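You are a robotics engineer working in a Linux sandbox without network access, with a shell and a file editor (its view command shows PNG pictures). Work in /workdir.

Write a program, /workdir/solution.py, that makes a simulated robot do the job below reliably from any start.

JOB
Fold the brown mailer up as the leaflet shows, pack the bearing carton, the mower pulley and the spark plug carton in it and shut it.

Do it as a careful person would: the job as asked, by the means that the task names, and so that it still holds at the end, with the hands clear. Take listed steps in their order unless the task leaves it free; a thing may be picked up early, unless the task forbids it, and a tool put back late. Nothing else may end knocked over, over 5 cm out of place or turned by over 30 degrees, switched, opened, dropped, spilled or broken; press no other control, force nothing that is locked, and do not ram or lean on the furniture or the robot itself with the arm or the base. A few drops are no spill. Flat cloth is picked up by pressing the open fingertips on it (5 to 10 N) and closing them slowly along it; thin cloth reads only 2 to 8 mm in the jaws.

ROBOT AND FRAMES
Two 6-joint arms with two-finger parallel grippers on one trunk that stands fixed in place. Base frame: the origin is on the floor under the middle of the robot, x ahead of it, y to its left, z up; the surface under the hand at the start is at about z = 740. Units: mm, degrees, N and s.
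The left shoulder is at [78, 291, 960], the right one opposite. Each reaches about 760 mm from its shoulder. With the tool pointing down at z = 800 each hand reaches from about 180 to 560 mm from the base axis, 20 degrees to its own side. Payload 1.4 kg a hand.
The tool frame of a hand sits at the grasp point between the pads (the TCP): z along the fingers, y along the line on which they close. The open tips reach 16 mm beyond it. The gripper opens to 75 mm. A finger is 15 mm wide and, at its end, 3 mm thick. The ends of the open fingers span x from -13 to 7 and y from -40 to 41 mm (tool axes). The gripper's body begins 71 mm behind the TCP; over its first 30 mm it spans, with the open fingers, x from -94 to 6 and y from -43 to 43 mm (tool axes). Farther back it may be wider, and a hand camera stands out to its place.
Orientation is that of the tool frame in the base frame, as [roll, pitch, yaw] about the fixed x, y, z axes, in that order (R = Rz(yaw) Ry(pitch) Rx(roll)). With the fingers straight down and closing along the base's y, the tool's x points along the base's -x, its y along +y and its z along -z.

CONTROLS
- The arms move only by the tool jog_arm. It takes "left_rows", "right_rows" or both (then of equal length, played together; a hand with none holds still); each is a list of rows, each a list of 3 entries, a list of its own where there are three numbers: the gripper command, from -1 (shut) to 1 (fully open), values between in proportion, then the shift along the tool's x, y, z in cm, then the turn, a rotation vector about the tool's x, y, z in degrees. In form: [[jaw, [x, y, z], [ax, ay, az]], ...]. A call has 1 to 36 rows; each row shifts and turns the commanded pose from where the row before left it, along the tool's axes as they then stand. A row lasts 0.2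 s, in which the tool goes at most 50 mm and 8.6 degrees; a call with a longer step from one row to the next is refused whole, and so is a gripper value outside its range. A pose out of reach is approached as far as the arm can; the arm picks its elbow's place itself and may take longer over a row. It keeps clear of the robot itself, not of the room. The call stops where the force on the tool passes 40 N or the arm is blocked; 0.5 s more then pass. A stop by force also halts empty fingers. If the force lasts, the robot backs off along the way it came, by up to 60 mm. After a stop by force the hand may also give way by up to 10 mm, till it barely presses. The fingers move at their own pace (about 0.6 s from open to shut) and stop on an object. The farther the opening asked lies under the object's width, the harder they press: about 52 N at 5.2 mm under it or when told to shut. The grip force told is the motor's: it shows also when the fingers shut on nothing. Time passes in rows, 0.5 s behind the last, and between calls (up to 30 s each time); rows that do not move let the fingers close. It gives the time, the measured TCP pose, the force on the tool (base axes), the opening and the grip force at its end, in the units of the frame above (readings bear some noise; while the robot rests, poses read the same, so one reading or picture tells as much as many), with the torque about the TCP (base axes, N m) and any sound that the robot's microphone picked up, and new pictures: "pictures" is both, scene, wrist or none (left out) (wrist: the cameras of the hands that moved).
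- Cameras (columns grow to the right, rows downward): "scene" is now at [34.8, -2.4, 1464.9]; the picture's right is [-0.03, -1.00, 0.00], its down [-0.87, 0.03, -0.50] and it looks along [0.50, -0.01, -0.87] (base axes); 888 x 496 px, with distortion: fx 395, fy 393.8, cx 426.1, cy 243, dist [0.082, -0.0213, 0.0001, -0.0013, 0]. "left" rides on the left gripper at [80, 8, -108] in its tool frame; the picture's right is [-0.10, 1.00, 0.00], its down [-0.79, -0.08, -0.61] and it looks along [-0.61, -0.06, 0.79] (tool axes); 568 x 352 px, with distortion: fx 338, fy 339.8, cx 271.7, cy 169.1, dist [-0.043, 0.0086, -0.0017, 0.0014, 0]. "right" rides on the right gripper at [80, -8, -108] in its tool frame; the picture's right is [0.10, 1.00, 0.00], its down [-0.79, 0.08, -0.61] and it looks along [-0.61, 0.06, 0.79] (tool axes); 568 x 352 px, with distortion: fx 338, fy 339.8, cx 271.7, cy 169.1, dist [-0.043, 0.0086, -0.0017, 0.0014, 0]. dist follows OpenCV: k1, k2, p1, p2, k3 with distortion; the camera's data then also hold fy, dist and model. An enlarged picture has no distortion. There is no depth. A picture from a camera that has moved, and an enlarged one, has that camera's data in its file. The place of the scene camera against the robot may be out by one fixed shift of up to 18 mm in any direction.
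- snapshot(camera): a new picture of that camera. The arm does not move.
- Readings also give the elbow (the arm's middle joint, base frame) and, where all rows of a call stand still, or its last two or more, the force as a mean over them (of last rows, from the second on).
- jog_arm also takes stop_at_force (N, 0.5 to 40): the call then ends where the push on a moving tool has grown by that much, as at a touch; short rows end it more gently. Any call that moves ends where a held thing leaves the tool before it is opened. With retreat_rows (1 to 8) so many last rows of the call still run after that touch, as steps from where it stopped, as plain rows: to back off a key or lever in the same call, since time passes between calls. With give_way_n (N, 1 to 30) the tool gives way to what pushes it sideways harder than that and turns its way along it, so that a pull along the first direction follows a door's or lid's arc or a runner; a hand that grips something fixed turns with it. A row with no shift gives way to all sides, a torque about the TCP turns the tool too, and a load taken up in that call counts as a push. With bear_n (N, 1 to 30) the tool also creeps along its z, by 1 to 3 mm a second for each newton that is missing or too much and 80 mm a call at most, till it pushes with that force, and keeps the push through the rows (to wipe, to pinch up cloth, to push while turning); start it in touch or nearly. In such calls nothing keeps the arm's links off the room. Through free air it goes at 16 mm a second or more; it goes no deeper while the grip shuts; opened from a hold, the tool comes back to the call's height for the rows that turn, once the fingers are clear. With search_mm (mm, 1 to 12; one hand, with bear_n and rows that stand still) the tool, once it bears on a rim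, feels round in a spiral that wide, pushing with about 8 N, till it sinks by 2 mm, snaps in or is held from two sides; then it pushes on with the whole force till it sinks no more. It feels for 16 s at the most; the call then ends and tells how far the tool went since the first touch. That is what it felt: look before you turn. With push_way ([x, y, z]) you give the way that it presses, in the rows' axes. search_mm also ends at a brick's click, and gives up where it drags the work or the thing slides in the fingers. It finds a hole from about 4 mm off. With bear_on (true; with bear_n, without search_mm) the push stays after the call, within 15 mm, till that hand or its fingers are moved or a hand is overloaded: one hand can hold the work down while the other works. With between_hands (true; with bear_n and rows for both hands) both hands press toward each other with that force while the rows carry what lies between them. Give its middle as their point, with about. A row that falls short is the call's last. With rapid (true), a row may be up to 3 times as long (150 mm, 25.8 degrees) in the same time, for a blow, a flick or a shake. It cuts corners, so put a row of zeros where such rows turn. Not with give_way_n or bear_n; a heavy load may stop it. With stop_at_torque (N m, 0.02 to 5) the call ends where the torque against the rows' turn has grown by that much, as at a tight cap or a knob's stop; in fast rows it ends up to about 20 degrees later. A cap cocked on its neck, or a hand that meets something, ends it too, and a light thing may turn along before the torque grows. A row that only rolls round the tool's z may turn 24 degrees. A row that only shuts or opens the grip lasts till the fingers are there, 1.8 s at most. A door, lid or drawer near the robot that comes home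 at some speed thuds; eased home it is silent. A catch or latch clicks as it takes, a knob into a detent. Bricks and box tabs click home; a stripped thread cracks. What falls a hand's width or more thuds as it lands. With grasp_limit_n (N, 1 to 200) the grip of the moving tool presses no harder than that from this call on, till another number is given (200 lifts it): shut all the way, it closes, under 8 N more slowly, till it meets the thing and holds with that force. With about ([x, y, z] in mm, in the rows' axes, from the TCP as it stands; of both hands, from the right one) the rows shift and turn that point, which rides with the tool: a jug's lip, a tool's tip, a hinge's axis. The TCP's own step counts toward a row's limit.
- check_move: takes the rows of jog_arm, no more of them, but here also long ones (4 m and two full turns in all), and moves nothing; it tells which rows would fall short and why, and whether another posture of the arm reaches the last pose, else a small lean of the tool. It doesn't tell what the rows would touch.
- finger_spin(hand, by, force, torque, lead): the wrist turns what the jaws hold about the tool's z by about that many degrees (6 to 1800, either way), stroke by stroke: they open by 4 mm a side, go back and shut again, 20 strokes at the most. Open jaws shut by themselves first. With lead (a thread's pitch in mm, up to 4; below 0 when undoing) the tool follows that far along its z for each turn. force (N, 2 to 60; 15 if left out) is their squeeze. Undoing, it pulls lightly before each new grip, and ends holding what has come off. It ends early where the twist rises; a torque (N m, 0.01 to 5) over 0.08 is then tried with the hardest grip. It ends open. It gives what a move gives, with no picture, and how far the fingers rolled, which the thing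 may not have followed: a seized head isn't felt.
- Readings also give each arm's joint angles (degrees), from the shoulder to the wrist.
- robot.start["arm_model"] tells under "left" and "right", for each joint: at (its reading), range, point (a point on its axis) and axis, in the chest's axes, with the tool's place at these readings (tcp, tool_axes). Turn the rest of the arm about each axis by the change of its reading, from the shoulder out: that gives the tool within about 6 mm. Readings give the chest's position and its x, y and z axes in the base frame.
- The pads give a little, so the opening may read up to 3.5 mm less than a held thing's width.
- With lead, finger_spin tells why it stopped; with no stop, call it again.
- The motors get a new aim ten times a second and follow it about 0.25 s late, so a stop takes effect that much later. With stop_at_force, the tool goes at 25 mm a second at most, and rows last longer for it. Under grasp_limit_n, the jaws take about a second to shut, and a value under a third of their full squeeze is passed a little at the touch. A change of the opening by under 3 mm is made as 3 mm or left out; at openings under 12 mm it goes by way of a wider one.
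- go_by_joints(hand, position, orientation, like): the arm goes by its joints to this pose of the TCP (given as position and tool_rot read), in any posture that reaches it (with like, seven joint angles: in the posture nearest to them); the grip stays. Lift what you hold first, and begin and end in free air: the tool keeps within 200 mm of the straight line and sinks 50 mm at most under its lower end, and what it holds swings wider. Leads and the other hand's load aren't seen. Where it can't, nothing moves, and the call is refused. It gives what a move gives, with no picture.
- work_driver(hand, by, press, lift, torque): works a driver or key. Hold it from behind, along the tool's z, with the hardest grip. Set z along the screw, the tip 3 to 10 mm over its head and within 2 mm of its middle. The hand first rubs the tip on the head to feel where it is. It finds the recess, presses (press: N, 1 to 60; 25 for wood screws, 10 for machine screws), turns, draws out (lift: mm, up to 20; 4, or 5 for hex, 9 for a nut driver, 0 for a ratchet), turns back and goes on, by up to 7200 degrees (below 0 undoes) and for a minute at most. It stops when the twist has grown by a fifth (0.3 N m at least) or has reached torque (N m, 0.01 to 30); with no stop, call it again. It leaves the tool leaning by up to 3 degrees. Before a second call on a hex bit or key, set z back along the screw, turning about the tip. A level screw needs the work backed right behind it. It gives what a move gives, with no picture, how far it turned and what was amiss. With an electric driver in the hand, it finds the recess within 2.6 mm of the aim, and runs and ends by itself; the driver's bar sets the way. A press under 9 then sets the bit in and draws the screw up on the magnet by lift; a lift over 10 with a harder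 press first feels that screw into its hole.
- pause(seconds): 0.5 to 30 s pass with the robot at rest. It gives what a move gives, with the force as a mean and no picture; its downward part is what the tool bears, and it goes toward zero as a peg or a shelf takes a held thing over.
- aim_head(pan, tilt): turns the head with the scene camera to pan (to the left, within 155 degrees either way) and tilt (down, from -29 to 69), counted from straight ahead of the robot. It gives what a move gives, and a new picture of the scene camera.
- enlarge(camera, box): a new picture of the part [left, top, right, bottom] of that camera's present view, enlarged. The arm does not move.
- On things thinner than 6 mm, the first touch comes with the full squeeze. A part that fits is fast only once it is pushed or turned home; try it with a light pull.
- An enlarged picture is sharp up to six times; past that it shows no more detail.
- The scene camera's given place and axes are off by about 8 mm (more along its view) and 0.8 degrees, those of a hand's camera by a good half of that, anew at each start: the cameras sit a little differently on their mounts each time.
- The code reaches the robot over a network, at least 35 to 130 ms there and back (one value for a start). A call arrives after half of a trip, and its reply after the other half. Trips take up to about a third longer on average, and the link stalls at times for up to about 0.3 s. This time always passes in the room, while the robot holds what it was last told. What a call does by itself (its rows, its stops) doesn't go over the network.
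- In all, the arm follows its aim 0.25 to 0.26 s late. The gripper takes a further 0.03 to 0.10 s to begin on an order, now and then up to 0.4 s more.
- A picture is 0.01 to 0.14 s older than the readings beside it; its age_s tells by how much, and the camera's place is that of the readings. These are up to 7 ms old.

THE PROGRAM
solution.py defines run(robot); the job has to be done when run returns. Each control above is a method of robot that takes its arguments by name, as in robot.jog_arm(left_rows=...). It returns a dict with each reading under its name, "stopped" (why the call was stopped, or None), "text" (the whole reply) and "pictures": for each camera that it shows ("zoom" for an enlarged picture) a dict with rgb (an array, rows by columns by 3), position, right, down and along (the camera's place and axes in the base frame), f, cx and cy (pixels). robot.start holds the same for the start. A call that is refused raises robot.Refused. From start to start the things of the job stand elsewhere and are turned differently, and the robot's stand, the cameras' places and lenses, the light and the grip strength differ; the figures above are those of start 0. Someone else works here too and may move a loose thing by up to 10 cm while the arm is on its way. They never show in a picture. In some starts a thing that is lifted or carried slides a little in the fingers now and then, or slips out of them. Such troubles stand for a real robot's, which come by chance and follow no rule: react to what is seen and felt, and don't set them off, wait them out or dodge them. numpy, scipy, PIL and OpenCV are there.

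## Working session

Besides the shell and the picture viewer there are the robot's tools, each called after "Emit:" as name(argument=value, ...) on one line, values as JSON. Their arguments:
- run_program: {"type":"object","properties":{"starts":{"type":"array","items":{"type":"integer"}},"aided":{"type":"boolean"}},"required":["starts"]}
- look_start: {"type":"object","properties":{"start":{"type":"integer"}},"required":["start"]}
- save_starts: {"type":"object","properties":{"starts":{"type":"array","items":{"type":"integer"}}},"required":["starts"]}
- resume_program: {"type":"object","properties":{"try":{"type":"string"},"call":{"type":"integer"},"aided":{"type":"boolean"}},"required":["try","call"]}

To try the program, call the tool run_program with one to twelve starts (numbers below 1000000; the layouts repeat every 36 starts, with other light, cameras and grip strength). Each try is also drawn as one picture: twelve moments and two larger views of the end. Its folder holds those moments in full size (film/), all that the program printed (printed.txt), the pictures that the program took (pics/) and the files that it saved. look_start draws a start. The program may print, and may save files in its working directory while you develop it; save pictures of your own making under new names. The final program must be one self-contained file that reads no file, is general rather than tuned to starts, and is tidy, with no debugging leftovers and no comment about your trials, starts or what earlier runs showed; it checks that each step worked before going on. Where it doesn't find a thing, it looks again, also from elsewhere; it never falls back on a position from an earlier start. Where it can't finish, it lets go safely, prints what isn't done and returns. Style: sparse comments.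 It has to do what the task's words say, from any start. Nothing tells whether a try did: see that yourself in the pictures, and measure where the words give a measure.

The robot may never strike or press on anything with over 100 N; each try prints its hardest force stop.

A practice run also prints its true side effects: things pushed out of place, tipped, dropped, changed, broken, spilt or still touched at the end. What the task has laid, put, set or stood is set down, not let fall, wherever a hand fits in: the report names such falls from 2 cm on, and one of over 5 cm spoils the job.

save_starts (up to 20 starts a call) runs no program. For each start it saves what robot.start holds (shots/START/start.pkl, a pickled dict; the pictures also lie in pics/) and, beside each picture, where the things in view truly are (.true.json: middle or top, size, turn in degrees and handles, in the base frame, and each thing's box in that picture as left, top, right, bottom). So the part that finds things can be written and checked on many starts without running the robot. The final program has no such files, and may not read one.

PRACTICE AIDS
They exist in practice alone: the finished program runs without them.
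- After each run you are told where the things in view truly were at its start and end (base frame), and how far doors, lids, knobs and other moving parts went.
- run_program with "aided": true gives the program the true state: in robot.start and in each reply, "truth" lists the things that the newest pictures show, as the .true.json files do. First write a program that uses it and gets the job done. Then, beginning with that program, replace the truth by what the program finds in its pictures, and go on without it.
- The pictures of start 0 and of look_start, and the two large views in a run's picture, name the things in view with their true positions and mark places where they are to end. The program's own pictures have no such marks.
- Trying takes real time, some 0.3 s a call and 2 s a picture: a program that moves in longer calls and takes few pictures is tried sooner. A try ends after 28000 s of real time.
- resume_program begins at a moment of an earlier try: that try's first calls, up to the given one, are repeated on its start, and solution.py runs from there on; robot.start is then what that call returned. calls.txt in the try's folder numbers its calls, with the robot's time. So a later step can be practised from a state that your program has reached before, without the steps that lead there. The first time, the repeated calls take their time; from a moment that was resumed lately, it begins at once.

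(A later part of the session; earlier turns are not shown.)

Emit:
run_program(starts=[20,21,22,23,24,25,26,27,28,29,30,31])

```text
start 20: the program ran to its end; ended at 174 s after 134 calls; force stops 0; side effects: none; picture: runs/090_start20/film.png
truly, at the start (base frame, mm): brown mailer middle [404.0, 174.0, 741.0], turned -96.0 degrees; bearing carton middle [415.0, 506.0, 748.0], turned 125.0 degrees; brown mailer inside top [408.0, 173.0, 743.0], turned -96.0 degrees; mower pulley middle [633.0, -68.0, 748.0], turned -22.0 degrees; spark plug carton middle [544.0, 453.0, 749.0], turned -77.0 degrees; brown mailer right front ear middle [292.0, 49.0, 741.0], turned to -0.0 degrees (shut 90.0, open 0.0); brown mailer left front ear middle [319.0, 318.0, 741.0], turned to -0.0 degrees (shut 90.0, open 0.0); brown mailer right wall top middle [386.0, -4.0, 741.0], turned to 0.0 degrees (shut 90.0, open 0.0); brown mailer right outer wall middle [390.0, 32.0, 741.0], turned to 0.0 degrees (shut 90.0, open 0.0); brown mailer right inner wall middle [382.0, -40.0, 741.0], turned to 0.0 degrees (shut 90.0, open 0.0); brown mailer left wall top middle [421.0, 352.0, 741.0], turned to 0.0 degrees (shut 90.0, open 0.0); brown mailer left outer wall middle [418.0, 315.0, 741.0], turned to 0.0 degrees (shut 90.0, open 0.0); brown mailer front wall middle [304.0, 184.0, 741.0], turned to 0.0 degrees (shut 90.0, open 0.0); brown mailer left inner wall middle [425.0, 388.0, 741.0], turned to 0.0 degrees (shut 90.0, open 0.0); brown mailer right back ear middle [488.0, 30.0, 741.0], turned to 0.0 degrees (shut 90.0, open 0.0); brown mailer left back ear middle [515.0, 298.0, 741.0], turned to 0.0 degrees (shut 90.0, open 0.0)
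truly, at the end (base frame, mm): brown mailer middle [404.0, 174.0, 741.0], turned -96.0 degrees; bearing carton middle [415.0, 506.0, 748.0], turned 125.0 degrees; brown mailer inside top [408.0, 173.0, 743.0], turned -96.0 degrees; mower pulley middle [703.0, -52.0, 748.0], turned -22.0 degrees; spark plug carton middle [544.0, 453.0, 749.0], turned -77.0 degrees; brown mailer left front ear middle [319.0, 318.0, 741.0], turned to -0.0 degrees (shut 90.0, open 0.0); brown mailer left outer wall middle [418.0, 315.0, 741.0], turned to 0.0 degrees (shut 90.0, open 0.0); brown mailer left wall top middle [421.0, 352.0, 741.0], turned to 0.0 degrees (shut 90.0, open 0.0); brown mailer left inner wall middle [425.0, 388.0, 741.0], turned to 0.0 degrees (shut 90.0, open 0.0); brown mailer front wall middle [304.0, 184.0, 741.0], turned to 0.0 degrees (shut 90.0, open 0.0); brown mailer left back ear middle [515.0, 298.0, 741.0], turned to 0.0 degrees (shut 90.0, open 0.0); brown mailer back wall middle [503.0, 164.0, 741.0], turned to -0.0 degrees (shut 90.0, open 0.0); brown mailer right inner wall middle [382.0, -40.0, 741.0], turned to 0.0 degrees (shut 90.0, open 0.0); brown mailer right front ear middle [292.0, 49.0, 741.0], turned to -0.0 degrees (shut 90.0, open 0.0); brown mailer left lid wing middle [614.0, 276.0, 741.0], turned to 0.0 degrees (shut 90.0, open 0.0); brown mailer right outer wall middle [390.0, 32.0, 741.0], turned to 0.0 degrees (shut 90.0, open 0.0)
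truly, parts that move: brown mailer right front ear turns from 90 (shut) to 0 (open) degrees: -0 at the start, -0 to -0 on the way, -0 at the end; brown mailer left front ear turns from 90 (shut) to 0 (open) degrees: -0 at the start, -0 to -0 on the way, -0 at the end; brown mailer right wall top turns from 90 (shut) to 0 (open) degrees: 0 at the start, 0 to 0 on the way, 0 at the end; brown mailer right outer wall turns from 90 (shut) to 0 (open) degrees: 0 at the start, 0 to 0 on the way, 0 at the end; brown mailer right inner wall turns from 90 (shut) to 0 (open) degrees: 0 at the start, 0 to 0 on the way, 0 at the end; brown mailer left wall top turns from 90 (shut) to 0 (open) degrees: 0 at the start, 0 to 0 on the way, 0 at the end; brown mailer left outer wall turns from 90 (shut) to 0 (open) degrees: 0 at the start, 0 to 0 on the way, 0 at the end; brown mailer front wall turns from 90 (shut) to 0 (open) degrees: 0 at the start, 0 to 0 on the way, 0 at the end
Stopped: no room could be made round the mailer. Not done: making room, the back wall, the back ears, the front wall, the front ears, the right side, the left side, packing, the flap, the wings, shutting the lid

start 21: the program ran to its end; ended at 1060 s after 581 calls; force stops 0; side effects: none; picture: runs/090_start21/film.png
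truly, at the start (base frame, mm): brown mailer middle [389.0, 133.0, 741.0], turned -101.0 degrees; bearing carton middle [562.0, 323.0, 748.0], turned -138.0 degrees; brown mailer inside top [393.0, 132.0, 743.0], turned -101.0 degrees; mower pulley middle [457.0, -330.0, 748.0], turned -156.0 degrees; spark plug carton middle [703.0, 481.0, 749.0], turned 49.0 degrees; brown mailer right front ear middle [266.0, 20.0, 741.0], turned to -0.0 degrees (shut 90.0, open 0.0); brown mailer right wall top middle [354.0, -43.0, 741.0], turned to 0.0 degrees (shut 90.0, open 0.0); brown mailer right outer wall middle [361.0, -7.0, 741.0], turned to 0.0 degrees (shut 90.0, open 0.0); brown mailer right inner wall middle [347.0, -78.0, 741.0], turned to 0.0 degrees (shut 90.0, open 0.0); brown mailer right back ear middle [459.0, -19.0, 741.0], turned to 0.0 degrees (shut 90.0, open 0.0); brown mailer front wall middle [291.0, 152.0, 741.0], turned to 0.0 degrees (shut 90.0, open 0.0); brown mailer back wall middle [487.0, 113.0, 741.0], turned to -0.0 degrees (shut 90.0, open 0.0); brown mailer left front ear middle [318.0, 284.0, 741.0], turned to -0.0 degrees (shut 90.0, open 0.0); brown mailer right lid wing middle [561.0, -26.0, 741.0], turned to 0.0 degrees (shut 90.0, open 0.0); brown mailer left inner wall middle [431.0, 344.0, 741.0], turned to 0.0 degrees (shut 90.0, open 0.0); brown mailer left wall top middle [424.0, 308.0, 741.0], turned to 0.0 degrees (shut 90.0, open 0.0)
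truly, at the end (base frame, mm): brown mailer middle [427.0, 0.0, 741.0], turned -74.0 degrees; bearing carton middle [416.0, 43.0, 751.0], turned -164.0 degrees; brown mailer left wall top middle [398.0, 101.0, 809.0], turned to 85.7 degrees (shut 90.0, open 0.0); brown mailer left outer wall middle [397.0, 104.0, 775.0], turned to 89.6 degrees (shut 90.0, open 0.0); brown mailer right wall top middle [457.0, -101.0, 809.0], turned to 89.5 degrees (shut 90.0, open 0.0); brown mailer right front ear middle [421.0, -112.0, 774.0], turned to 89.6 degrees (shut 90.0, open 0.0); brown mailer left inner wall middle [399.0, 97.0, 776.0], turned to 93.7 degrees (shut 90.0, open 0.0); brown mailer left front ear middle [363.0, 90.0, 774.0], turned to 89.6 degrees (shut 90.0, open 0.0); brown mailer left lid wing middle [402.0, 87.0, 782.0], turned to 103.2 degrees (shut 90.0, open 0.0); brown mailer right outer wall middle [458.0, -105.0, 775.0], turned to 89.6 degrees (shut 90.0, open 0.0); brown mailer right inner wall middle [456.0, -98.0, 776.0], turned to 89.9 degrees (shut 90.0, open 0.0); brown mailer right lid wing middle [453.0, -88.0, 782.0], turned to 103.1 degrees (shut 90.0, open 0.0); brown mailer front wall middle [363.0, -19.0, 775.0], turned to 89.2 degrees (shut 90.0, open 0.0); brown mailer tuck flap middle [366.0, -18.0, 774.0], turned to 88.7 degrees (shut 90.0, open 0.0); brown mailer lid middle [428.0, 0.0, 806.0], turned to 90.9 degrees (shut 90.0, open 0.0); brown mailer back wall middle [491.0, 18.0, 775.0], turned to 91.1 degrees (shut 90.0, open 0.0)
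truly, parts that move: brown mailer right front ear turns from 90 (shut) to 0 (open) degrees: -0 at the start, -34.7 to 150.9 on the way, 89.6 at the end; brown mailer right wall top turns from 90 (shut) to 0 (open) degrees: 0 at the start, -0.1 to 99.5 on the way, 89.5 at the end; brown mailer right outer wall turns from 90 (shut) to 0 (open) degrees: 0 at the start, -0.2 to 90.4 on the way, 89.6 at the end; brown mailer right inner wall turns from 90 (shut) to 0 (open) degrees: 0 at the start, 0 to 110 on the way, 89.9 at the end; brown mailer right back ear turns from 90 (shut) to 0 (open) degrees: 0 at the start, -31.9 to 143.7 on the way, 89.6 at the end; brown mailer front wall turns from 90 (shut) to 0 (open) degrees: 0 at the start, -0.3 to 150.3 on the way, 89.2 at the end; brown mailer back wall turns from 90 (shut) to 0 (open) degrees: -0 at the start, -0.8 to 150.5 on the way, 91.1 at the end; brown mailer left front ear turns from 90 (shut) to 0 (open) degrees: -0 at the start, -32 to 151 on the way, 89.6 at the end
The mailer is folded, packed and shut.

start 22: the program ran to its end; ended at 1213 s after 642 calls; force stops 0; side effects: none; picture: runs/090_start22/film.png
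truly, at the start (base frame, mm): brown mailer middle [373.0, -165.0, 741.0], turned -113.0 degrees; bearing carton middle [477.0, 299.0, 748.0], turned -17.0 degrees; brown mailer inside top [377.0, -166.0, 743.0], turned -113.0 degrees; mower pulley middle [471.0, -483.0, 748.0], turned -156.0 degrees; spark plug carton middle [258.0, 323.0, 749.0], turned 92.0 degrees; brown mailer left front ear middle [336.0, -2.0, 741.0], turned to -0.0 degrees (shut 90.0, open 0.0); brown mailer front wall middle [282.0, -125.0, 741.0], turned to 0.0 degrees (shut 90.0, open 0.0); brown mailer back wall middle [465.0, -204.0, 741.0], turned to -0.0 degrees (shut 90.0, open 0.0); brown mailer right outer wall middle [317.0, -295.0, 741.0], turned to 0.0 degrees (shut 90.0, open 0.0); brown mailer right front ear middle [229.0, -249.0, 741.0], turned to -0.0 degrees (shut 90.0, open 0.0); brown mailer right back ear middle [410.0, -328.0, 741.0], turned to 0.0 degrees (shut 90.0, open 0.0); brown mailer right wall top middle [302.0, -329.0, 741.0], turned to 0.0 degrees (shut 90.0, open 0.0); brown mailer left inner wall middle [459.0, 33.0, 741.0], turned to 0.0 degrees (shut 90.0, open 0.0); brown mailer left wall top middle [444.0, -1.0, 741.0], turned to 0.0 degrees (shut 90.0, open 0.0); brown mailer left outer wall middle [430.0, -34.0, 741.0], turned to 0.0 degrees (shut 90.0, open 0.0); brown mailer right inner wall middle [288.0, -362.0, 741.0], turned to 0.0 degrees (shut 90.0, open 0.0)
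truly, at the end (base frame, mm): brown mailer middle [396.0, 14.0, 741.0], turned -89.0 degrees; bearing carton middle [472.0, 490.0, 748.0], turned 2.0 degrees; brown mailer inside top [400.0, 14.0, 743.0], turned -89.0 degrees; mower pulley middle [471.0, -483.0, 748.0], turned -156.0 degrees; spark plug carton middle [290.0, 487.0, 749.0], turned 122.0 degrees; brown mailer left lid wing middle [462.0, 138.0, 875.0], turned to -0.5 degrees (shut 90.0, open 0.0); brown mailer right lid wing middle [472.0, -106.0, 875.0], turned to -7.0 degrees (shut 90.0, open 0.0); brown mailer right wall top middle [399.0, -91.0, 809.0], turned to 88.0 degrees (shut 90.0, open 0.0); brown mailer left wall top middle [393.0, 119.0, 809.0], turned to 80.2 degrees (shut 90.0, open 0.0); brown mailer right front ear middle [362.0, -92.0, 774.0], turned to 89.6 degrees (shut 90.0, open 0.0); brown mailer right outer wall middle [399.0, -95.0, 775.0], turned to 89.6 degrees (shut 90.0, open 0.0); brown mailer right inner wall middle [398.0, -87.0, 776.0], turned to 91.4 degrees (shut 90.0, open 0.0); brown mailer left outer wall middle [393.0, 122.0, 775.0], turned to 89.7 degrees (shut 90.0, open 0.0); brown mailer left inner wall middle [393.0, 115.0, 777.0], turned to 99.1 degrees (shut 90.0, open 0.0); brown mailer left back ear middle [430.0, 120.0, 774.0], turned to 89.6 degrees (shut 90.0, open 0.0); brown mailer tuck flap middle [468.0, 16.0, 968.0], turned to -0.0 degrees (shut 90.0, open 0.0)
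truly, parts that move: brown mailer left front ear turns from 90 (shut) to 0 (open) degrees: -0 at the start, -30.7 to 151.4 on the way, 89.6 at the end; brown mailer front wall turns from 90 (shut) to 0 (open) degrees: 0 at the start, -3.4 to 150.5 on the way, 89.2 at the end; brown mailer back wall turns from 90 (shut) to 0 (open) degrees: -0 at the start, -1 to 127.6 on the way, 89.2 at the end; brown mailer right outer wall turns from 90 (shut) to 0 (open) degrees: 0 at the start, -1.9 to 90.4 on the way, 89.6 at the end; brown mailer right front ear turns from 90 (shut) to 0 (open) degrees: -0 at the start, -37.8 to 151 on the way, 89.6 at the end; brown mailer right back ear turns from 90 (shut) to 0 (open) degrees: 0 at the start, -32.9 to 143.5 on the way, 89.6 at the end; brown mailer right wall top turns from 90 (shut) to 0 (open) degrees: 0 at the start, -0.1 to 99.4 on the way, 88 at the end; brown mailer left inner wall turns from 90 (shut) to 0 (open) degrees: 0 at the start, 0 to 111.8 on the way, 99.1 at the end
Stopped: the spark plug carton could not be packed. Not done: packing, the flap, the wings, shutting the lid

start 23: the program ran to its end; ended at 1041 s after 564 calls; force stops 0; side effects: none; picture: runs/090_start23/film.png
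truly, at the start (base frame, mm): brown mailer middle [418.0, -90.0, 741.0], turned -121.0 degrees; bearing carton middle [522.0, 204.0, 748.0], turned 86.0 degrees; brown mailer inside top [421.0, -92.0, 743.0], turned -121.0 degrees; mower pulley middle [443.0, -499.0, 748.0], turned 61.0 degrees; spark plug carton middle [325.0, 332.0, 749.0], turned -149.0 degrees; brown mailer right outer wall middle [344.0, -212.0, 741.0], turned to 0.0 degrees (shut 90.0, open 0.0); brown mailer left front ear middle [404.0, 76.0, 741.0], turned to -0.0 degrees (shut 90.0, open 0.0); brown mailer right wall top middle [325.0, -243.0, 741.0], turned to 0.0 degrees (shut 90.0, open 0.0); brown mailer right front ear middle [263.0, -154.0, 741.0], turned to -0.0 degrees (shut 90.0, open 0.0); brown mailer front wall middle [333.0, -38.0, 741.0], turned to 0.0 degrees (shut 90.0, open 0.0); brown mailer right back ear middle [432.0, -257.0, 741.0], turned to 0.0 degrees (shut 90.0, open 0.0); brown mailer right inner wall middle [306.0, -274.0, 741.0], turned to 0.0 degrees (shut 90.0, open 0.0); brown mailer back wall middle [503.0, -143.0, 741.0], turned to -0.0 degrees (shut 90.0, open 0.0); brown mailer left outer wall middle [492.0, 31.0, 741.0], turned to 0.0 degrees (shut 90.0, open 0.0); brown mailer left wall top middle [511.0, 62.0, 741.0], turned to 0.0 degrees (shut 90.0, open 0.0); brown mailer left inner wall middle [530.0, 93.0, 741.0], turned to 0.0 degrees (shut 90.0, open 0.0)
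truly, at the end (base frame, mm): brown mailer middle [408.0, 5.0, 741.0], turned -72.0 degrees; bearing carton middle [398.0, 47.0, 751.0], turned 19.0 degrees; brown mailer left wall top middle [376.0, 105.0, 809.0], turned to 84.4 degrees (shut 90.0, open 0.0); brown mailer left outer wall middle [375.0, 108.0, 775.0], turned to 89.6 degrees (shut 90.0, open 0.0); brown mailer left inner wall middle [377.0, 101.0, 776.0], turned to 94.9 degrees (shut 90.0, open 0.0); brown mailer right wall top middle [440.0, -96.0, 808.0], turned to 92.2 degrees (shut 90.0, open 0.0); brown mailer left front ear middle [340.0, 93.0, 774.0], turned to 89.6 degrees (shut 90.0, open 0.0); brown mailer left lid wing middle [380.0, 91.0, 782.0], turned to 103.2 degrees (shut 90.0, open 0.0); brown mailer right front ear middle [405.0, -107.0, 774.0], turned to 89.6 degrees (shut 90.0, open 0.0); brown mailer right outer wall middle [441.0, -99.0, 775.0], turned to 89.6 degrees (shut 90.0, open 0.0); brown mailer right inner wall middle [439.0, -92.0, 775.0], turned to 87.2 degrees (shut 90.0, open 0.0); brown mailer right lid wing middle [436.0, -82.0, 782.0], turned to 102.8 degrees (shut 90.0, open 0.0); brown mailer front wall middle [344.0, -16.0, 775.0], turned to 89.2 degrees (shut 90.0, open 0.0); brown mailer tuck flap middle [347.0, -15.0, 774.0], turned to 88.7 degrees (shut 90.0, open 0.0); brown mailer lid middle [408.0, 5.0, 806.0], turned to 90.9 degrees (shut 90.0, open 0.0); brown mailer back wall middle [470.0, 25.0, 775.0], turned to 91.1 degrees (shut 90.0, open 0.0)
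truly, parts that move: brown mailer right outer wall turns from 90 (shut) to 0 (open) degrees: 0 at the start, -1.7 to 90.4 on the way, 89.6 at the end; brown mailer left front ear turns from 90 (shut) to 0 (open) degrees: -0 at the start, -33.3 to 150.4 on the way, 89.6 at the end; brown mailer right wall top turns from 90 (shut) to 0 (open) degrees: 0 at the start, -0.1 to 99.4 on the way, 92.2 at the end; brown mailer right front ear turns from 90 (shut) to 0 (open) degrees: -0 at the start, -34.6 to 150.3 on the way, 89.6 at the end; brown mailer front wall turns from 90 (shut) to 0 (open) degrees: 0 at the start, -3.1 to 150.6 on the way, 89.2 at the end; brown mailer right back ear turns from 90 (shut) to 0 (open) degrees: 0 at the start, -32.9 to 144.1 on the way, 89.6 at the end; brown mailer right inner wall turns from 90 (shut) to 0 (open) degrees: 0 at the start, 0 to 110.1 on the way, 87.2 at the end; brown mailer back wall turns from 90 (shut) to 0 (open) degrees: -0 at the start, -2.1 to 150.2 on the way, 91.1 at the end
The mailer is folded, packed and shut.

start 24: the program ran to its end; ended at 1017 s after 556 calls; force stops 0; side effects: none; picture: runs/090_start24/film.png
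truly, at the start (base frame, mm): brown mailer middle [396.0, 55.0, 741.0], turned -99.0 degrees; bearing carton middle [281.0, 307.0, 748.0], turned -66.0 degrees; brown mailer inside top [400.0, 55.0, 743.0], turned -99.0 degrees; mower pulley middle [569.0, -282.0, 748.0], turned -34.0 degrees; spark plug carton middle [560.0, 371.0, 749.0], turned 30.0 degrees; brown mailer right front ear middle [278.0, -63.0, 741.0], turned to -0.0 degrees (shut 90.0, open 0.0); brown mailer right outer wall middle [374.0, -85.0, 741.0], turned to 0.0 degrees (shut 90.0, open 0.0); brown mailer right wall top middle [369.0, -121.0, 741.0], turned to 0.0 degrees (shut 90.0, open 0.0); brown mailer left front ear middle [318.0, 204.0, 741.0], turned to -0.0 degrees (shut 90.0, open 0.0); brown mailer front wall middle [297.0, 70.0, 741.0], turned to 0.0 degrees (shut 90.0, open 0.0); brown mailer right inner wall middle [364.0, -157.0, 741.0], turned to 0.0 degrees (shut 90.0, open 0.0); brown mailer left wall top middle [423.0, 232.0, 741.0], turned to 0.0 degrees (shut 90.0, open 0.0); brown mailer left inner wall middle [428.0, 268.0, 741.0], turned to 0.0 degrees (shut 90.0, open 0.0); brown mailer left outer wall middle [417.0, 196.0, 741.0], turned to 0.0 degrees (shut 90.0, open 0.0); brown mailer right back ear middle [473.0, -93.0, 741.0], turned to 0.0 degrees (shut 90.0, open 0.0); brown mailer back wall middle [495.0, 40.0, 741.0], turned to -0.0 degrees (shut 90.0, open 0.0)
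truly, at the end (base frame, mm): brown mailer middle [412.0, -7.0, 741.0], turned -73.0 degrees; bearing carton middle [398.0, 35.0, 751.0], turned -73.0 degrees; brown mailer left wall top middle [381.0, 94.0, 809.0], turned to 87.0 degrees (shut 90.0, open 0.0); brown mailer left outer wall middle [380.0, 97.0, 775.0], turned to 89.6 degrees (shut 90.0, open 0.0); brown mailer left inner wall middle [382.0, 90.0, 776.0], turned to 92.4 degrees (shut 90.0, open 0.0); brown mailer right wall top middle [443.0, -107.0, 809.0], turned to 89.6 degrees (shut 90.0, open 0.0); brown mailer right front ear middle [408.0, -118.0, 774.0], turned to 89.6 degrees (shut 90.0, open 0.0); brown mailer left lid wing middle [385.0, 80.0, 782.0], turned to 103.2 degrees (shut 90.0, open 0.0); brown mailer left front ear middle [345.0, 83.0, 774.0], turned to 89.6 degrees (shut 90.0, open 0.0); brown mailer right outer wall middle [444.0, -110.0, 775.0], turned to 89.6 degrees (shut 90.0, open 0.0); brown mailer right inner wall middle [442.0, -104.0, 776.0], turned to 89.8 degrees (shut 90.0, open 0.0); brown mailer right lid wing middle [439.0, -94.0, 782.0], turned to 103.1 degrees (shut 90.0, open 0.0); brown mailer front wall middle [348.0, -27.0, 775.0], turned to 89.2 degrees (shut 90.0, open 0.0); brown mailer tuck flap middle [351.0, -26.0, 774.0], turned to 88.7 degrees (shut 90.0, open 0.0); brown mailer lid middle [412.0, -7.0, 806.0], turned to 90.9 degrees (shut 90.0, open 0.0); brown mailer back wall middle [475.0, 13.0, 775.0], turned to 91.1 degrees (shut 90.0, open 0.0)
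truly, parts that move: brown mailer right front ear turns from 90 (shut) to 0 (open) degrees: -0 at the start, -33.6 to 150.8 on the way, 89.6 at the end; brown mailer right outer wall turns from 90 (shut) to 0 (open) degrees: 0 at the start, -9 to 90.4 on the way, 89.6 at the end; brown mailer right wall top turns from 90 (shut) to 0 (open) degrees: 0 at the start, -0.1 to 99.5 on the way, 89.6 at the end; brown mailer left front ear turns from 90 (shut) to 0 (open) degrees: -0 at the start, -31.3 to 151.4 on the way, 89.6 at the end; brown mailer front wall turns from 90 (shut) to 0 (open) degrees: 0 at the start, -3.1 to 150.2 on the way, 89.2 at the end; brown mailer right inner wall turns from 90 (shut) to 0 (open) degrees: 0 at the start, 0 to 109.7 on the way, 89.8 at the end; brown mailer left wall top turns from 90 (shut) to 0 (open) degrees: 0 at the start, -0.6 to 99.5 on the way, 87 at the end; brown mailer left inner wall turns from 90 (shut) to 0 (open) degrees: 0 at the start, -0.4 to 110.6 on the way, 92.4 at the end
The mailer is folded, packed and shut.

start 25: the program ran to its end; ended at 1041 s after 557 calls; force stops 0; side effects: none; picture: runs/090_start25/film.png
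truly, at the start (base frame, mm): brown mailer middle [359.0, -49.0, 741.0], turned -69.0 degrees; bearing carton middle [286.0, 312.0, 748.0], turned 109.0 degrees; brown mailer inside top [363.0, -48.0, 743.0], turned -69.0 degrees; mower pulley middle [498.0, -440.0, 748.0], turned 70.0 degrees; spark plug carton middle [540.0, 298.0, 749.0], turned -126.0 degrees; brown mailer right front ear middle [315.0, -210.0, 741.0], turned to -0.0 degrees (shut 90.0, open 0.0); brown mailer front wall middle [266.0, -84.0, 741.0], turned to 0.0 degrees (shut 90.0, open 0.0); brown mailer left wall top middle [296.0, 118.0, 741.0], turned to 0.0 degrees (shut 90.0, open 0.0); brown mailer left outer wall middle [309.0, 84.0, 741.0], turned to 0.0 degrees (shut 90.0, open 0.0); brown mailer left inner wall middle [283.0, 152.0, 741.0], turned to 0.0 degrees (shut 90.0, open 0.0); brown mailer left front ear middle [219.0, 42.0, 741.0], turned to -0.0 degrees (shut 90.0, open 0.0); brown mailer right outer wall middle [409.0, -182.0, 741.0], turned to 0.0 degrees (shut 90.0, open 0.0); brown mailer right wall top middle [422.0, -216.0, 741.0], turned to 0.0 degrees (shut 90.0, open 0.0); brown mailer right inner wall middle [435.0, -250.0, 741.0], turned to 0.0 degrees (shut 90.0, open 0.0); brown mailer left back ear middle [404.0, 112.0, 741.0], turned to 0.0 degrees (shut 90.0, open 0.0); brown mailer right back ear middle [499.0, -140.0, 741.0], turned to 0.0 degrees (shut 90.0, open 0.0)
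truly, at the end (base frame, mm): brown mailer middle [417.0, 2.0, 741.0], turned -79.0 degrees; bearing carton middle [413.0, 44.0, 751.0], turned 11.0 degrees; brown mailer left wall top middle [398.0, 106.0, 809.0], turned to 90.3 degrees (shut 90.0, open 0.0); brown mailer right wall top middle [437.0, -101.0, 808.0], turned to 92.6 degrees (shut 90.0, open 0.0); brown mailer left outer wall middle [397.0, 109.0, 775.0], turned to 89.6 degrees (shut 90.0, open 0.0); brown mailer left front ear middle [361.0, 99.0, 774.0], turned to 89.6 degrees (shut 90.0, open 0.0); brown mailer left inner wall middle [398.0, 102.0, 775.0], turned to 89.1 degrees (shut 90.0, open 0.0); brown mailer right front ear middle [400.0, -108.0, 774.0], turned to 89.6 degrees (shut 90.0, open 0.0); brown mailer left lid wing middle [400.0, 92.0, 782.0], turned to 103.2 degrees (shut 90.0, open 0.0); brown mailer right outer wall middle [437.0, -104.0, 775.0], turned to 89.6 degrees (shut 90.0, open 0.0); brown mailer right inner wall middle [436.0, -97.0, 775.0], turned to 86.8 degrees (shut 90.0, open 0.0); brown mailer right lid wing middle [434.0, -88.0, 782.0], turned to 102.8 degrees (shut 90.0, open 0.0); brown mailer lid middle [417.0, 2.0, 806.0], turned to 90.9 degrees (shut 90.0, open 0.0); brown mailer front wall middle [351.0, -10.0, 775.0], turned to 89.2 degrees (shut 90.0, open 0.0); brown mailer tuck flap middle [354.0, -9.0, 774.0], turned to 88.7 degrees (shut 90.0, open 0.0); brown mailer back wall middle [482.0, 15.0, 775.0], turned to 91.1 degrees (shut 90.0, open 0.0)
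truly, parts that move: brown mailer right front ear turns from 90 (shut) to 0 (open) degrees: -0 at the start, -34.1 to 150.7 on the way, 89.6 at the end; brown mailer front wall turns from 90 (shut) to 0 (open) degrees: 0 at the start, -1.5 to 150.5 on the way, 89.2 at the end; brown mailer left wall top turns from 90 (shut) to 0 (open) degrees: 0 at the start, -0.1 to 99.8 on the way, 90.3 at the end; brown mailer left outer wall turns from 90 (shut) to 0 (open) degrees: 0 at the start, -1.5 to 90.4 on the way, 89.6 at the end; brown mailer left inner wall turns from 90 (shut) to 0 (open) degrees: 0 at the start, 0 to 109.4 on the way, 89.1 at the end; brown mailer left front ear turns from 90 (shut) to 0 (open) degrees: -0 at the start, -33.7 to 150.9 on the way, 89.6 at the end; brown mailer right outer wall turns from 90 (shut) to 0 (open) degrees: 0 at the start, -2.2 to 90.4 on the way, 89.6 at the end; brown mailer right wall top turns from 90 (shut) to 0 (open) degrees: 0 at the start, -0.1 to 99.4 on the way, 92.6 at the end
The mailer is folded, packed and shut.

start 26: the program ran to its end; ended at 993 s after 536 calls; force stops 0; side effects: none; picture: runs/090_start26/film.png
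truly, at the start (base frame, mm): brown mailer middle [304.0, 18.0, 741.0], turned -97.0 degrees; bearing carton middle [277.0, 381.0, 748.0], turned -145.0 degrees; brown mailer inside top [308.0, 18.0, 743.0], turned -97.0 degrees; mower pulley middle [320.0, -413.0, 748.0], turned 108.0 degrees; spark plug carton middle [423.0, 458.0, 749.0], turned -156.0 degrees; brown mailer left inner wall middle [328.0, 232.0, 741.0], turned to 0.0 degrees (shut 90.0, open 0.0); brown mailer left wall top middle [324.0, 196.0, 741.0], turned to 0.0 degrees (shut 90.0, open 0.0); brown mailer left outer wall middle [320.0, 159.0, 741.0], turned to 0.0 degrees (shut 90.0, open 0.0); brown mailer left front ear middle [221.0, 164.0, 741.0], turned to -0.0 degrees (shut 90.0, open 0.0); brown mailer left back ear middle [417.0, 141.0, 741.0], turned to 0.0 degrees (shut 90.0, open 0.0); brown mailer right outer wall middle [288.0, -123.0, 741.0], turned to 0.0 degrees (shut 90.0, open 0.0); brown mailer front wall middle [205.0, 30.0, 741.0], turned to 0.0 degrees (shut 90.0, open 0.0); brown mailer right front ear middle [190.0, -105.0, 741.0], turned to -0.0 degrees (shut 90.0, open 0.0); brown mailer right wall top middle [283.0, -159.0, 741.0], turned to 0.0 degrees (shut 90.0, open 0.0); brown mailer back wall middle [403.0, 7.0, 741.0], turned to -0.0 degrees (shut 90.0, open 0.0); brown mailer right back ear middle [387.0, -127.0, 741.0], turned to 0.0 degrees (shut 90.0, open 0.0)
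truly, at the end (base frame, mm): brown mailer middle [401.0, 17.0, 741.0], turned -72.0 degrees; bearing carton middle [392.0, 62.0, 751.0], turned 108.0 degrees; brown mailer left wall top middle [369.0, 117.0, 808.0], turned to 93.2 degrees (shut 90.0, open 0.0); brown mailer right wall top middle [434.0, -83.0, 809.0], turned to 89.0 degrees (shut 90.0, open 0.0); brown mailer left outer wall middle [368.0, 120.0, 775.0], turned to 89.6 degrees (shut 90.0, open 0.0); brown mailer right front ear middle [399.0, -94.0, 774.0], turned to 89.6 degrees (shut 90.0, open 0.0); brown mailer left inner wall middle [370.0, 113.0, 775.0], turned to 86.1 degrees (shut 90.0, open 0.0); brown mailer left front ear middle [334.0, 105.0, 774.0], turned to 89.6 degrees (shut 90.0, open 0.0); brown mailer left lid wing middle [373.0, 104.0, 782.0], turned to 103.2 degrees (shut 90.0, open 0.0); brown mailer right outer wall middle [435.0, -86.0, 775.0], turned to 89.6 degrees (shut 90.0, open 0.0); brown mailer right inner wall middle [433.0, -79.0, 776.0], turned to 90.4 degrees (shut 90.0, open 0.0); brown mailer right lid wing middle [430.0, -70.0, 782.0], turned to 102.7 degrees (shut 90.0, open 0.0); brown mailer front wall middle [338.0, -4.0, 775.0], turned to 89.2 degrees (shut 90.0, open 0.0); brown mailer tuck flap middle [341.0, -3.0, 774.0], turned to 88.7 degrees (shut 90.0, open 0.0); brown mailer lid middle [402.0, 17.0, 806.0], turned to 90.9 degrees (shut 90.0, open 0.0); brown mailer back wall middle [464.0, 37.0, 775.0], turned to 91.1 degrees (shut 90.0, open 0.0)
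truly, parts that move: brown mailer left inner wall turns from 90 (shut) to 0 (open) degrees: 0 at the start, 0 to 107.9 on the way, 86.1 at the end; brown mailer left wall top turns from 90 (shut) to 0 (open) degrees: 0 at the start, -0.1 to 99.6 on the way, 93.2 at the end; brown mailer left outer wall turns from 90 (shut) to 0 (open) degrees: 0 at the start, -1.1 to 90.4 on the way, 89.6 at the end; brown mailer left front ear turns from 90 (shut) to 0 (open) degrees: -0 at the start, -33.2 to 150.9 on the way, 89.6 at the end; brown mailer left back ear turns from 90 (shut) to 0 (open) degrees: 0 at the start, -31.7 to 144.2 on the way, 89.6 at the end; brown mailer right outer wall turns from 90 (shut) to 0 (open) degrees: 0 at the start, -3 to 90.4 on the way, 89.6 at the end; brown mailer front wall turns from 90 (shut) to 0 (open) degrees: 0 at the start, -2.7 to 150.5 on the way, 89.2 at the end; brown mailer right front ear turns from 90 (shut) to 0 (open) degrees: -0 at the start, -33.9 to 150.7 on the way, 89.6 at the end
The mailer is folded, packed and shut.

start 27: the program ran to its end; ended at 1010 s after 553 calls; force stops 0; side effects: none; picture: runs/090_start27/film.png
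truly, at the start (base frame, mm): brown mailer middle [395.0, 70.0, 741.0], turned -101.0 degrees; bearing carton middle [505.0, 401.0, 748.0], turned 38.0 degrees; brown mailer inside top [399.0, 69.0, 743.0], turned -101.0 degrees; mower pulley middle [611.0, -174.0, 748.0], turned 141.0 degrees; spark plug carton middle [382.0, 479.0, 749.0], turned 50.0 degrees; brown mailer left front ear middle [323.0, 220.0, 741.0], turned to -0.0 degrees (shut 90.0, open 0.0); brown mailer left outer wall middle [421.0, 209.0, 741.0], turned to 0.0 degrees (shut 90.0, open 0.0); brown mailer left wall top middle [428.0, 245.0, 741.0], turned to 0.0 degrees (shut 90.0, open 0.0); brown mailer left inner wall middle [435.0, 281.0, 741.0], turned to 0.0 degrees (shut 90.0, open 0.0); brown mailer front wall middle [297.0, 88.0, 741.0], turned to 0.0 degrees (shut 90.0, open 0.0); brown mailer left back ear middle [517.0, 184.0, 741.0], turned to 0.0 degrees (shut 90.0, open 0.0); brown mailer back wall middle [493.0, 51.0, 741.0], turned to -0.0 degrees (shut 90.0, open 0.0); brown mailer right inner wall middle [355.0, -142.0, 741.0], turned to 0.0 degrees (shut 90.0, open 0.0); brown mailer right front ear middle [273.0, -45.0, 741.0], turned to -0.0 degrees (shut 90.0, open 0.0); brown mailer right wall top middle [362.0, -106.0, 741.0], turned to 0.0 degrees (shut 90.0, open 0.0); brown mailer right outer wall middle [369.0, -70.0, 741.0], turned to 0.0 degrees (shut 90.0, open 0.0)
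truly, at the end (base frame, mm): brown mailer middle [405.0, 14.0, 741.0], turned -77.0 degrees; bearing carton middle [396.0, 59.0, 751.0], turned -77.0 degrees; brown mailer left wall top middle [381.0, 116.0, 808.0], turned to 93.1 degrees (shut 90.0, open 0.0); brown mailer left outer wall middle [381.0, 120.0, 775.0], turned to 89.6 degrees (shut 90.0, open 0.0); brown mailer left front ear middle [345.0, 108.0, 774.0], turned to 89.6 degrees (shut 90.0, open 0.0); brown mailer right wall top middle [428.0, -89.0, 809.0], turned to 89.6 degrees (shut 90.0, open 0.0); brown mailer left inner wall middle [382.0, 113.0, 775.0], turned to 86.3 degrees (shut 90.0, open 0.0); brown mailer left lid wing middle [384.0, 103.0, 782.0], turned to 103.2 degrees (shut 90.0, open 0.0); brown mailer right front ear middle [392.0, -97.0, 774.0], turned to 89.6 degrees (shut 90.0, open 0.0); brown mailer right outer wall middle [429.0, -92.0, 775.0], turned to 89.6 degrees (shut 90.0, open 0.0); brown mailer right inner wall middle [427.0, -85.0, 776.0], turned to 89.8 degrees (shut 90.0, open 0.0); brown mailer right lid wing middle [425.0, -75.0, 782.0], turned to 102.7 degrees (shut 90.0, open 0.0); brown mailer lid middle [405.0, 14.0, 806.0], turned to 90.9 degrees (shut 90.0, open 0.0); brown mailer front wall middle [339.0, -1.0, 775.0], turned to 89.2 degrees (shut 90.0, open 0.0); brown mailer tuck flap middle [342.0, 0.0, 774.0], turned to 88.7 degrees (shut 90.0, open 0.0); brown mailer back wall middle [469.0, 28.0, 775.0], turned to 91.1 degrees (shut 90.0, open 0.0)
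truly, parts that move: brown mailer left front ear turns from 90 (shut) to 0 (open) degrees: -0 at the start, -30.4 to 150.9 on the way, 89.6 at the end; brown mailer left outer wall turns from 90 (shut) to 0 (open) degrees: 0 at the start, -1.9 to 90.4 on the way, 89.6 at the end; brown mailer left wall top turns from 90 (shut) to 0 (open) degrees: 0 at the start, -0.1 to 99.5 on the way, 93.1 at the end; brown mailer left inner wall turns from 90 (shut) to 0 (open) degrees: 0 at the start, 0 to 109.1 on the way, 86.3 at the end; brown mailer front wall turns from 90 (shut) to 0 (open) degrees: 0 at the start, -3.3 to 150.4 on the way, 89.2 at the end; brown mailer left back ear turns from 90 (shut) to 0 (open) degrees: 0 at the start, -33.4 to 146.6 on the way, 89.6 at the end; brown mailer back wall turns from 90 (shut) to 0 (open) degrees: -0 at the start, -1.5 to 150.5 on the way, 91.1 at the end; brown mailer right inner wall turns from 90 (shut) to 0 (open) degrees: 0 at the start, -0.1 to 109 on the way, 89.8 at the end
The mailer is folded, packed and shut.

start 28: the program ran to its end; ended at 1068 s after 567 calls; force stops 0; side effects: none; picture: runs/090_start28/film.png
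truly, at the start (base frame, mm): brown mailer middle [319.0, 117.0, 741.0], turned -104.0 degrees; bearing carton middle [616.0, 250.0, 748.0], turned 120.0 degrees; brown mailer inside top [323.0, 116.0, 743.0], turned -104.0 degrees; mower pulley middle [343.0, -194.0, 748.0], turned 66.0 degrees; spark plug carton middle [466.0, 401.0, 749.0], turned 3.0 degrees; brown mailer right outer wall middle [285.0, -20.0, 741.0], turned to 0.0 degrees (shut 90.0, open 0.0); brown mailer right wall top middle [276.0, -56.0, 741.0], turned to 0.0 degrees (shut 90.0, open 0.0); brown mailer right front ear middle [191.0, 11.0, 741.0], turned to -0.0 degrees (shut 90.0, open 0.0); brown mailer right inner wall middle [267.0, -91.0, 741.0], turned to 0.0 degrees (shut 90.0, open 0.0); brown mailer right back ear middle [382.0, -38.0, 741.0], turned to 0.0 degrees (shut 90.0, open 0.0); brown mailer front wall middle [223.0, 142.0, 741.0], turned to 0.0 degrees (shut 90.0, open 0.0); brown mailer left front ear middle [257.0, 272.0, 741.0], turned to -0.0 degrees (shut 90.0, open 0.0); brown mailer left outer wall middle [354.0, 255.0, 741.0], turned to 0.0 degrees (shut 90.0, open 0.0); brown mailer left wall top middle [363.0, 291.0, 741.0], turned to 0.0 degrees (shut 90.0, open 0.0); brown mailer back wall middle [417.0, 93.0, 741.0], turned to -0.0 degrees (shut 90.0, open 0.0); brown mailer left inner wall middle [372.0, 326.0, 741.0], turned to 0.0 degrees (shut 90.0, open 0.0)
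truly, at the end (base frame, mm): brown mailer middle [392.0, -1.0, 741.0], turned -74.0 degrees; bearing carton middle [383.0, 39.0, 751.0], turned 106.0 degrees; brown mailer left wall top middle [364.0, 100.0, 808.0], turned to 93.3 degrees (shut 90.0, open 0.0); brown mailer left outer wall middle [363.0, 104.0, 775.0], turned to 89.6 degrees (shut 90.0, open 0.0); brown mailer right wall top middle [421.0, -102.0, 809.0], turned to 88.4 degrees (shut 90.0, open 0.0); brown mailer right front ear middle [385.0, -112.0, 774.0], turned to 89.6 degrees (shut 90.0, open 0.0); brown mailer left inner wall middle [365.0, 97.0, 775.0], turned to 86.1 degrees (shut 90.0, open 0.0); brown mailer left front ear middle [328.0, 90.0, 774.0], turned to 89.6 degrees (shut 90.0, open 0.0); brown mailer left lid wing middle [367.0, 87.0, 782.0], turned to 103.2 degrees (shut 90.0, open 0.0); brown mailer right outer wall middle [421.0, -105.0, 775.0], turned to 89.6 degrees (shut 90.0, open 0.0); brown mailer right inner wall middle [420.0, -98.0, 776.0], turned to 91.0 degrees (shut 90.0, open 0.0); brown mailer right lid wing middle [417.0, -89.0, 782.0], turned to 103.1 degrees (shut 90.0, open 0.0); brown mailer right back ear middle [455.0, -92.0, 773.0], turned to 89.6 degrees (shut 90.0, open 0.0); brown mailer front wall middle [328.0, -19.0, 775.0], turned to 89.2 degrees (shut 90.0, open 0.0); brown mailer tuck flap middle [331.0, -18.0, 774.0], turned to 88.7 degrees (shut 90.0, open 0.0); brown mailer lid middle [392.0, -1.0, 806.0], turned to 90.9 degrees (shut 90.0, open 0.0)
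truly, parts that move: brown mailer right outer wall turns from 90 (shut) to 0 (open) degrees: 0 at the start, -1.8 to 90.4 on the way, 89.6 at the end; brown mailer right wall top turns from 90 (shut) to 0 (open) degrees: 0 at the start, -0.1 to 99.5 on the way, 88.4 at the end; brown mailer right front ear turns from 90 (shut) to 0 (open) degrees: -0 at the start, -33.4 to 151.1 on the way, 89.6 at the end; brown mailer right inner wall turns from 90 (shut) to 0 (open) degrees: 0 at the start, 0 to 108.5 on the way, 91 at the end; brown mailer right back ear turns from 90 (shut) to 0 (open) degrees: 0 at the start, -31.5 to 144.2 on the way, 89.6 at the end; brown mailer front wall turns from 90 (shut) to 0 (open) degrees: 0 at the start, -3.6 to 150.5 on the way, 89.2 at the end; brown mailer left front ear turns from 90 (shut) to 0 (open) degrees: -0 at the start, -33 to 151.1 on the way, 89.6 at the end; brown mailer left outer wall turns from 90 (shut) to 0 (open) degrees: 0 at the start, -4.2 to 90.4 on the way, 89.6 at the end
The mailer is folded, packed and shut.

start 29: the program ran to its end; ended at 1095 s after 594 calls; force stops 0; side effects: none; picture: runs/090_start29/film.png
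truly, at the start (base frame, mm): brown mailer middle [329.0, -12.0, 741.0], turned -77.0 degrees; bearing carton middle [625.0, 230.0, 748.0], turned -175.0 degrees; brown mailer inside top [333.0, -11.0, 743.0], turned -77.0 degrees; mower pulley middle [328.0, -371.0, 748.0], turned -151.0 degrees; spark plug carton middle [386.0, 287.0, 749.0], turned -126.0 degrees; brown mailer right wall top middle [370.0, -186.0, 741.0], turned to 0.0 degrees (shut 90.0, open 0.0); brown mailer right outer wall middle [362.0, -151.0, 741.0], turned to 0.0 degrees (shut 90.0, open 0.0); brown mailer right inner wall middle [378.0, -222.0, 741.0], turned to 0.0 degrees (shut 90.0, open 0.0); brown mailer right front ear middle [264.0, -166.0, 741.0], turned to -0.0 degrees (shut 90.0, open 0.0); brown mailer right back ear middle [456.0, -121.0, 741.0], turned to 0.0 degrees (shut 90.0, open 0.0); brown mailer front wall middle [232.0, -35.0, 741.0], turned to 0.0 degrees (shut 90.0, open 0.0); brown mailer back wall middle [427.0, 11.0, 741.0], turned to -0.0 degrees (shut 90.0, open 0.0); brown mailer right lid wing middle [552.0, -86.0, 741.0], turned to 0.0 degrees (shut 90.0, open 0.0); brown mailer lid middle [522.0, 33.0, 741.0], turned to -0.0 degrees (shut 90.0, open 0.0); brown mailer left outer wall middle [297.0, 126.0, 741.0], turned to 0.0 degrees (shut 90.0, open 0.0); brown mailer left front ear middle [202.0, 97.0, 741.0], turned to -0.0 degrees (shut 90.0, open 0.0)
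truly, at the end (base frame, mm): brown mailer middle [401.0, 8.0, 741.0], turned -81.0 degrees; bearing carton middle [400.0, 52.0, 751.0], turned 99.0 degrees; spark plug carton middle [395.0, 6.0, 752.0], turned -172.0 degrees; brown mailer right wall top middle [418.0, -96.0, 809.0], turned to 89.8 degrees (shut 90.0, open 0.0); brown mailer left wall top middle [385.0, 112.0, 808.0], turned to 93.0 degrees (shut 90.0, open 0.0); brown mailer right front ear middle [381.0, -102.0, 774.0], turned to 89.6 degrees (shut 90.0, open 0.0); brown mailer right outer wall middle [418.0, -99.0, 775.0], turned to 89.6 degrees (shut 90.0, open 0.0); brown mailer left outer wall middle [385.0, 115.0, 775.0], turned to 89.6 degrees (shut 90.0, open 0.0); brown mailer right inner wall middle [417.0, -92.0, 776.0], turned to 89.6 degrees (shut 90.0, open 0.0); brown mailer left front ear middle [349.0, 106.0, 774.0], turned to 89.6 degrees (shut 90.0, open 0.0); brown mailer right lid wing middle [415.0, -82.0, 782.0], turned to 102.7 degrees (shut 90.0, open 0.0); brown mailer left inner wall middle [386.0, 108.0, 775.0], turned to 86.4 degrees (shut 90.0, open 0.0); brown mailer left lid wing middle [387.0, 98.0, 782.0], turned to 103.2 degrees (shut 90.0, open 0.0); brown mailer lid middle [402.0, 8.0, 806.0], turned to 90.9 degrees (shut 90.0, open 0.0); brown mailer front wall middle [335.0, -2.0, 775.0], turned to 89.2 degrees (shut 90.0, open 0.0); brown mailer tuck flap middle [338.0, -2.0, 774.0], turned to 88.7 degrees (shut 90.0, open 0.0)
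truly, parts that move: brown mailer right wall top turns from 90 (shut) to 0 (open) degrees: 0 at the start, -0.1 to 99.2 on the way, 89.8 at the end; brown mailer right outer wall turns from 90 (shut) to 0 (open) degrees: 0 at the start, -3.5 to 90.4 on the way, 89.6 at the end; brown mailer right inner wall turns from 90 (shut) to 0 (open) degrees: 0 at the start, 0 to 110.7 on the way, 89.6 at the end; brown mailer right front ear turns from 90 (shut) to 0 (open) degrees: -0 at the start, -34 to 150.9 on the way, 89.6 at the end; brown mailer right back ear turns from 90 (shut) to 0 (open) degrees: 0 at the start, -32.3 to 144 on the way, 89.6 at the end; brown mailer front wall turns from 90 (shut) to 0 (open) degrees: 0 at the start, -3.2 to 150.6 on the way, 89.2 at the end; brown mailer back wall turns from 90 (shut) to 0 (open) degrees: -0 at the start, -0.1 to 127.4 on the way, 91.1 at the end; brown mailer right lid wing turns from 90 (shut) to 0 (open) degrees: 0 at the start, -3.9 to 172 on the way, 102.7 at the end
The mailer is folded, packed and shut.

start 30: the program ran to its end; ended at 1045 s after 563 calls; force stops 0; side effects: none; picture: runs/090_start30/film.png
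truly, at the start (base frame, mm): brown mailer middle [368.0, 49.0, 741.0], turned -62.0 degrees; bearing carton middle [374.0, 308.0, 748.0], turned -106.0 degrees; brown mailer inside top [371.0, 50.0, 743.0], turned -62.0 degrees; mower pulley middle [444.0, -429.0, 748.0], turned -108.0 degrees; spark plug carton middle [457.0, 396.0, 749.0], turned 110.0 degrees; brown mailer front wall middle [279.0, 2.0, 741.0], turned to 0.0 degrees (shut 90.0, open 0.0); brown mailer left back ear middle [393.0, 214.0, 741.0], turned to 0.0 degrees (shut 90.0, open 0.0); brown mailer left inner wall middle [268.0, 239.0, 741.0], turned to 0.0 degrees (shut 90.0, open 0.0); brown mailer right front ear middle [343.0, -117.0, 741.0], turned to -0.0 degrees (shut 90.0, open 0.0); brown mailer left wall top middle [285.0, 207.0, 741.0], turned to 0.0 degrees (shut 90.0, open 0.0); brown mailer left outer wall middle [302.0, 174.0, 741.0], turned to 0.0 degrees (shut 90.0, open 0.0); brown mailer left lid wing middle [488.0, 250.0, 741.0], turned to 0.0 degrees (shut 90.0, open 0.0); brown mailer right outer wall middle [434.0, -77.0, 741.0], turned to 0.0 degrees (shut 90.0, open 0.0); brown mailer left front ear middle [218.0, 122.0, 741.0], turned to -0.0 degrees (shut 90.0, open 0.0); brown mailer right wall top middle [451.0, -110.0, 741.0], turned to 0.0 degrees (shut 90.0, open 0.0); brown mailer back wall middle [457.0, 95.0, 741.0], turned to -0.0 degrees (shut 90.0, open 0.0)
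truly, at the end (base frame, mm): brown mailer middle [400.0, 6.0, 741.0], turned -74.0 degrees; bearing carton middle [389.0, 49.0, 751.0], turned -164.0 degrees; brown mailer left wall top middle [371.0, 107.0, 808.0], turned to 93.4 degrees (shut 90.0, open 0.0); brown mailer left outer wall middle [370.0, 110.0, 775.0], turned to 89.6 degrees (shut 90.0, open 0.0); brown mailer right wall top middle [430.0, -95.0, 809.0], turned to 90.4 degrees (shut 90.0, open 0.0); brown mailer right front ear middle [394.0, -105.0, 774.0], turned to 89.6 degrees (shut 90.0, open 0.0); brown mailer left inner wall middle [372.0, 104.0, 775.0], turned to 85.9 degrees (shut 90.0, open 0.0); brown mailer left front ear middle [335.0, 97.0, 774.0], turned to 89.6 degrees (shut 90.0, open 0.0); brown mailer left lid wing middle [374.0, 94.0, 782.0], turned to 103.2 degrees (shut 90.0, open 0.0); brown mailer right outer wall middle [431.0, -98.0, 775.0], turned to 89.6 degrees (shut 90.0, open 0.0); brown mailer right inner wall middle [429.0, -91.0, 775.0], turned to 89.0 degrees (shut 90.0, open 0.0); brown mailer right lid wing middle [426.0, -81.0, 782.0], turned to 103.1 degrees (shut 90.0, open 0.0); brown mailer front wall middle [336.0, -13.0, 775.0], turned to 89.2 degrees (shut 90.0, open 0.0); brown mailer tuck flap middle [339.0, -12.0, 774.0], turned to 88.7 degrees (shut 90.0, open 0.0); brown mailer lid middle [400.0, 6.0, 806.0], turned to 90.9 degrees (shut 90.0, open 0.0); brown mailer back wall middle [463.0, 25.0, 775.0], turned to 91.1 degrees (shut 90.0, open 0.0)
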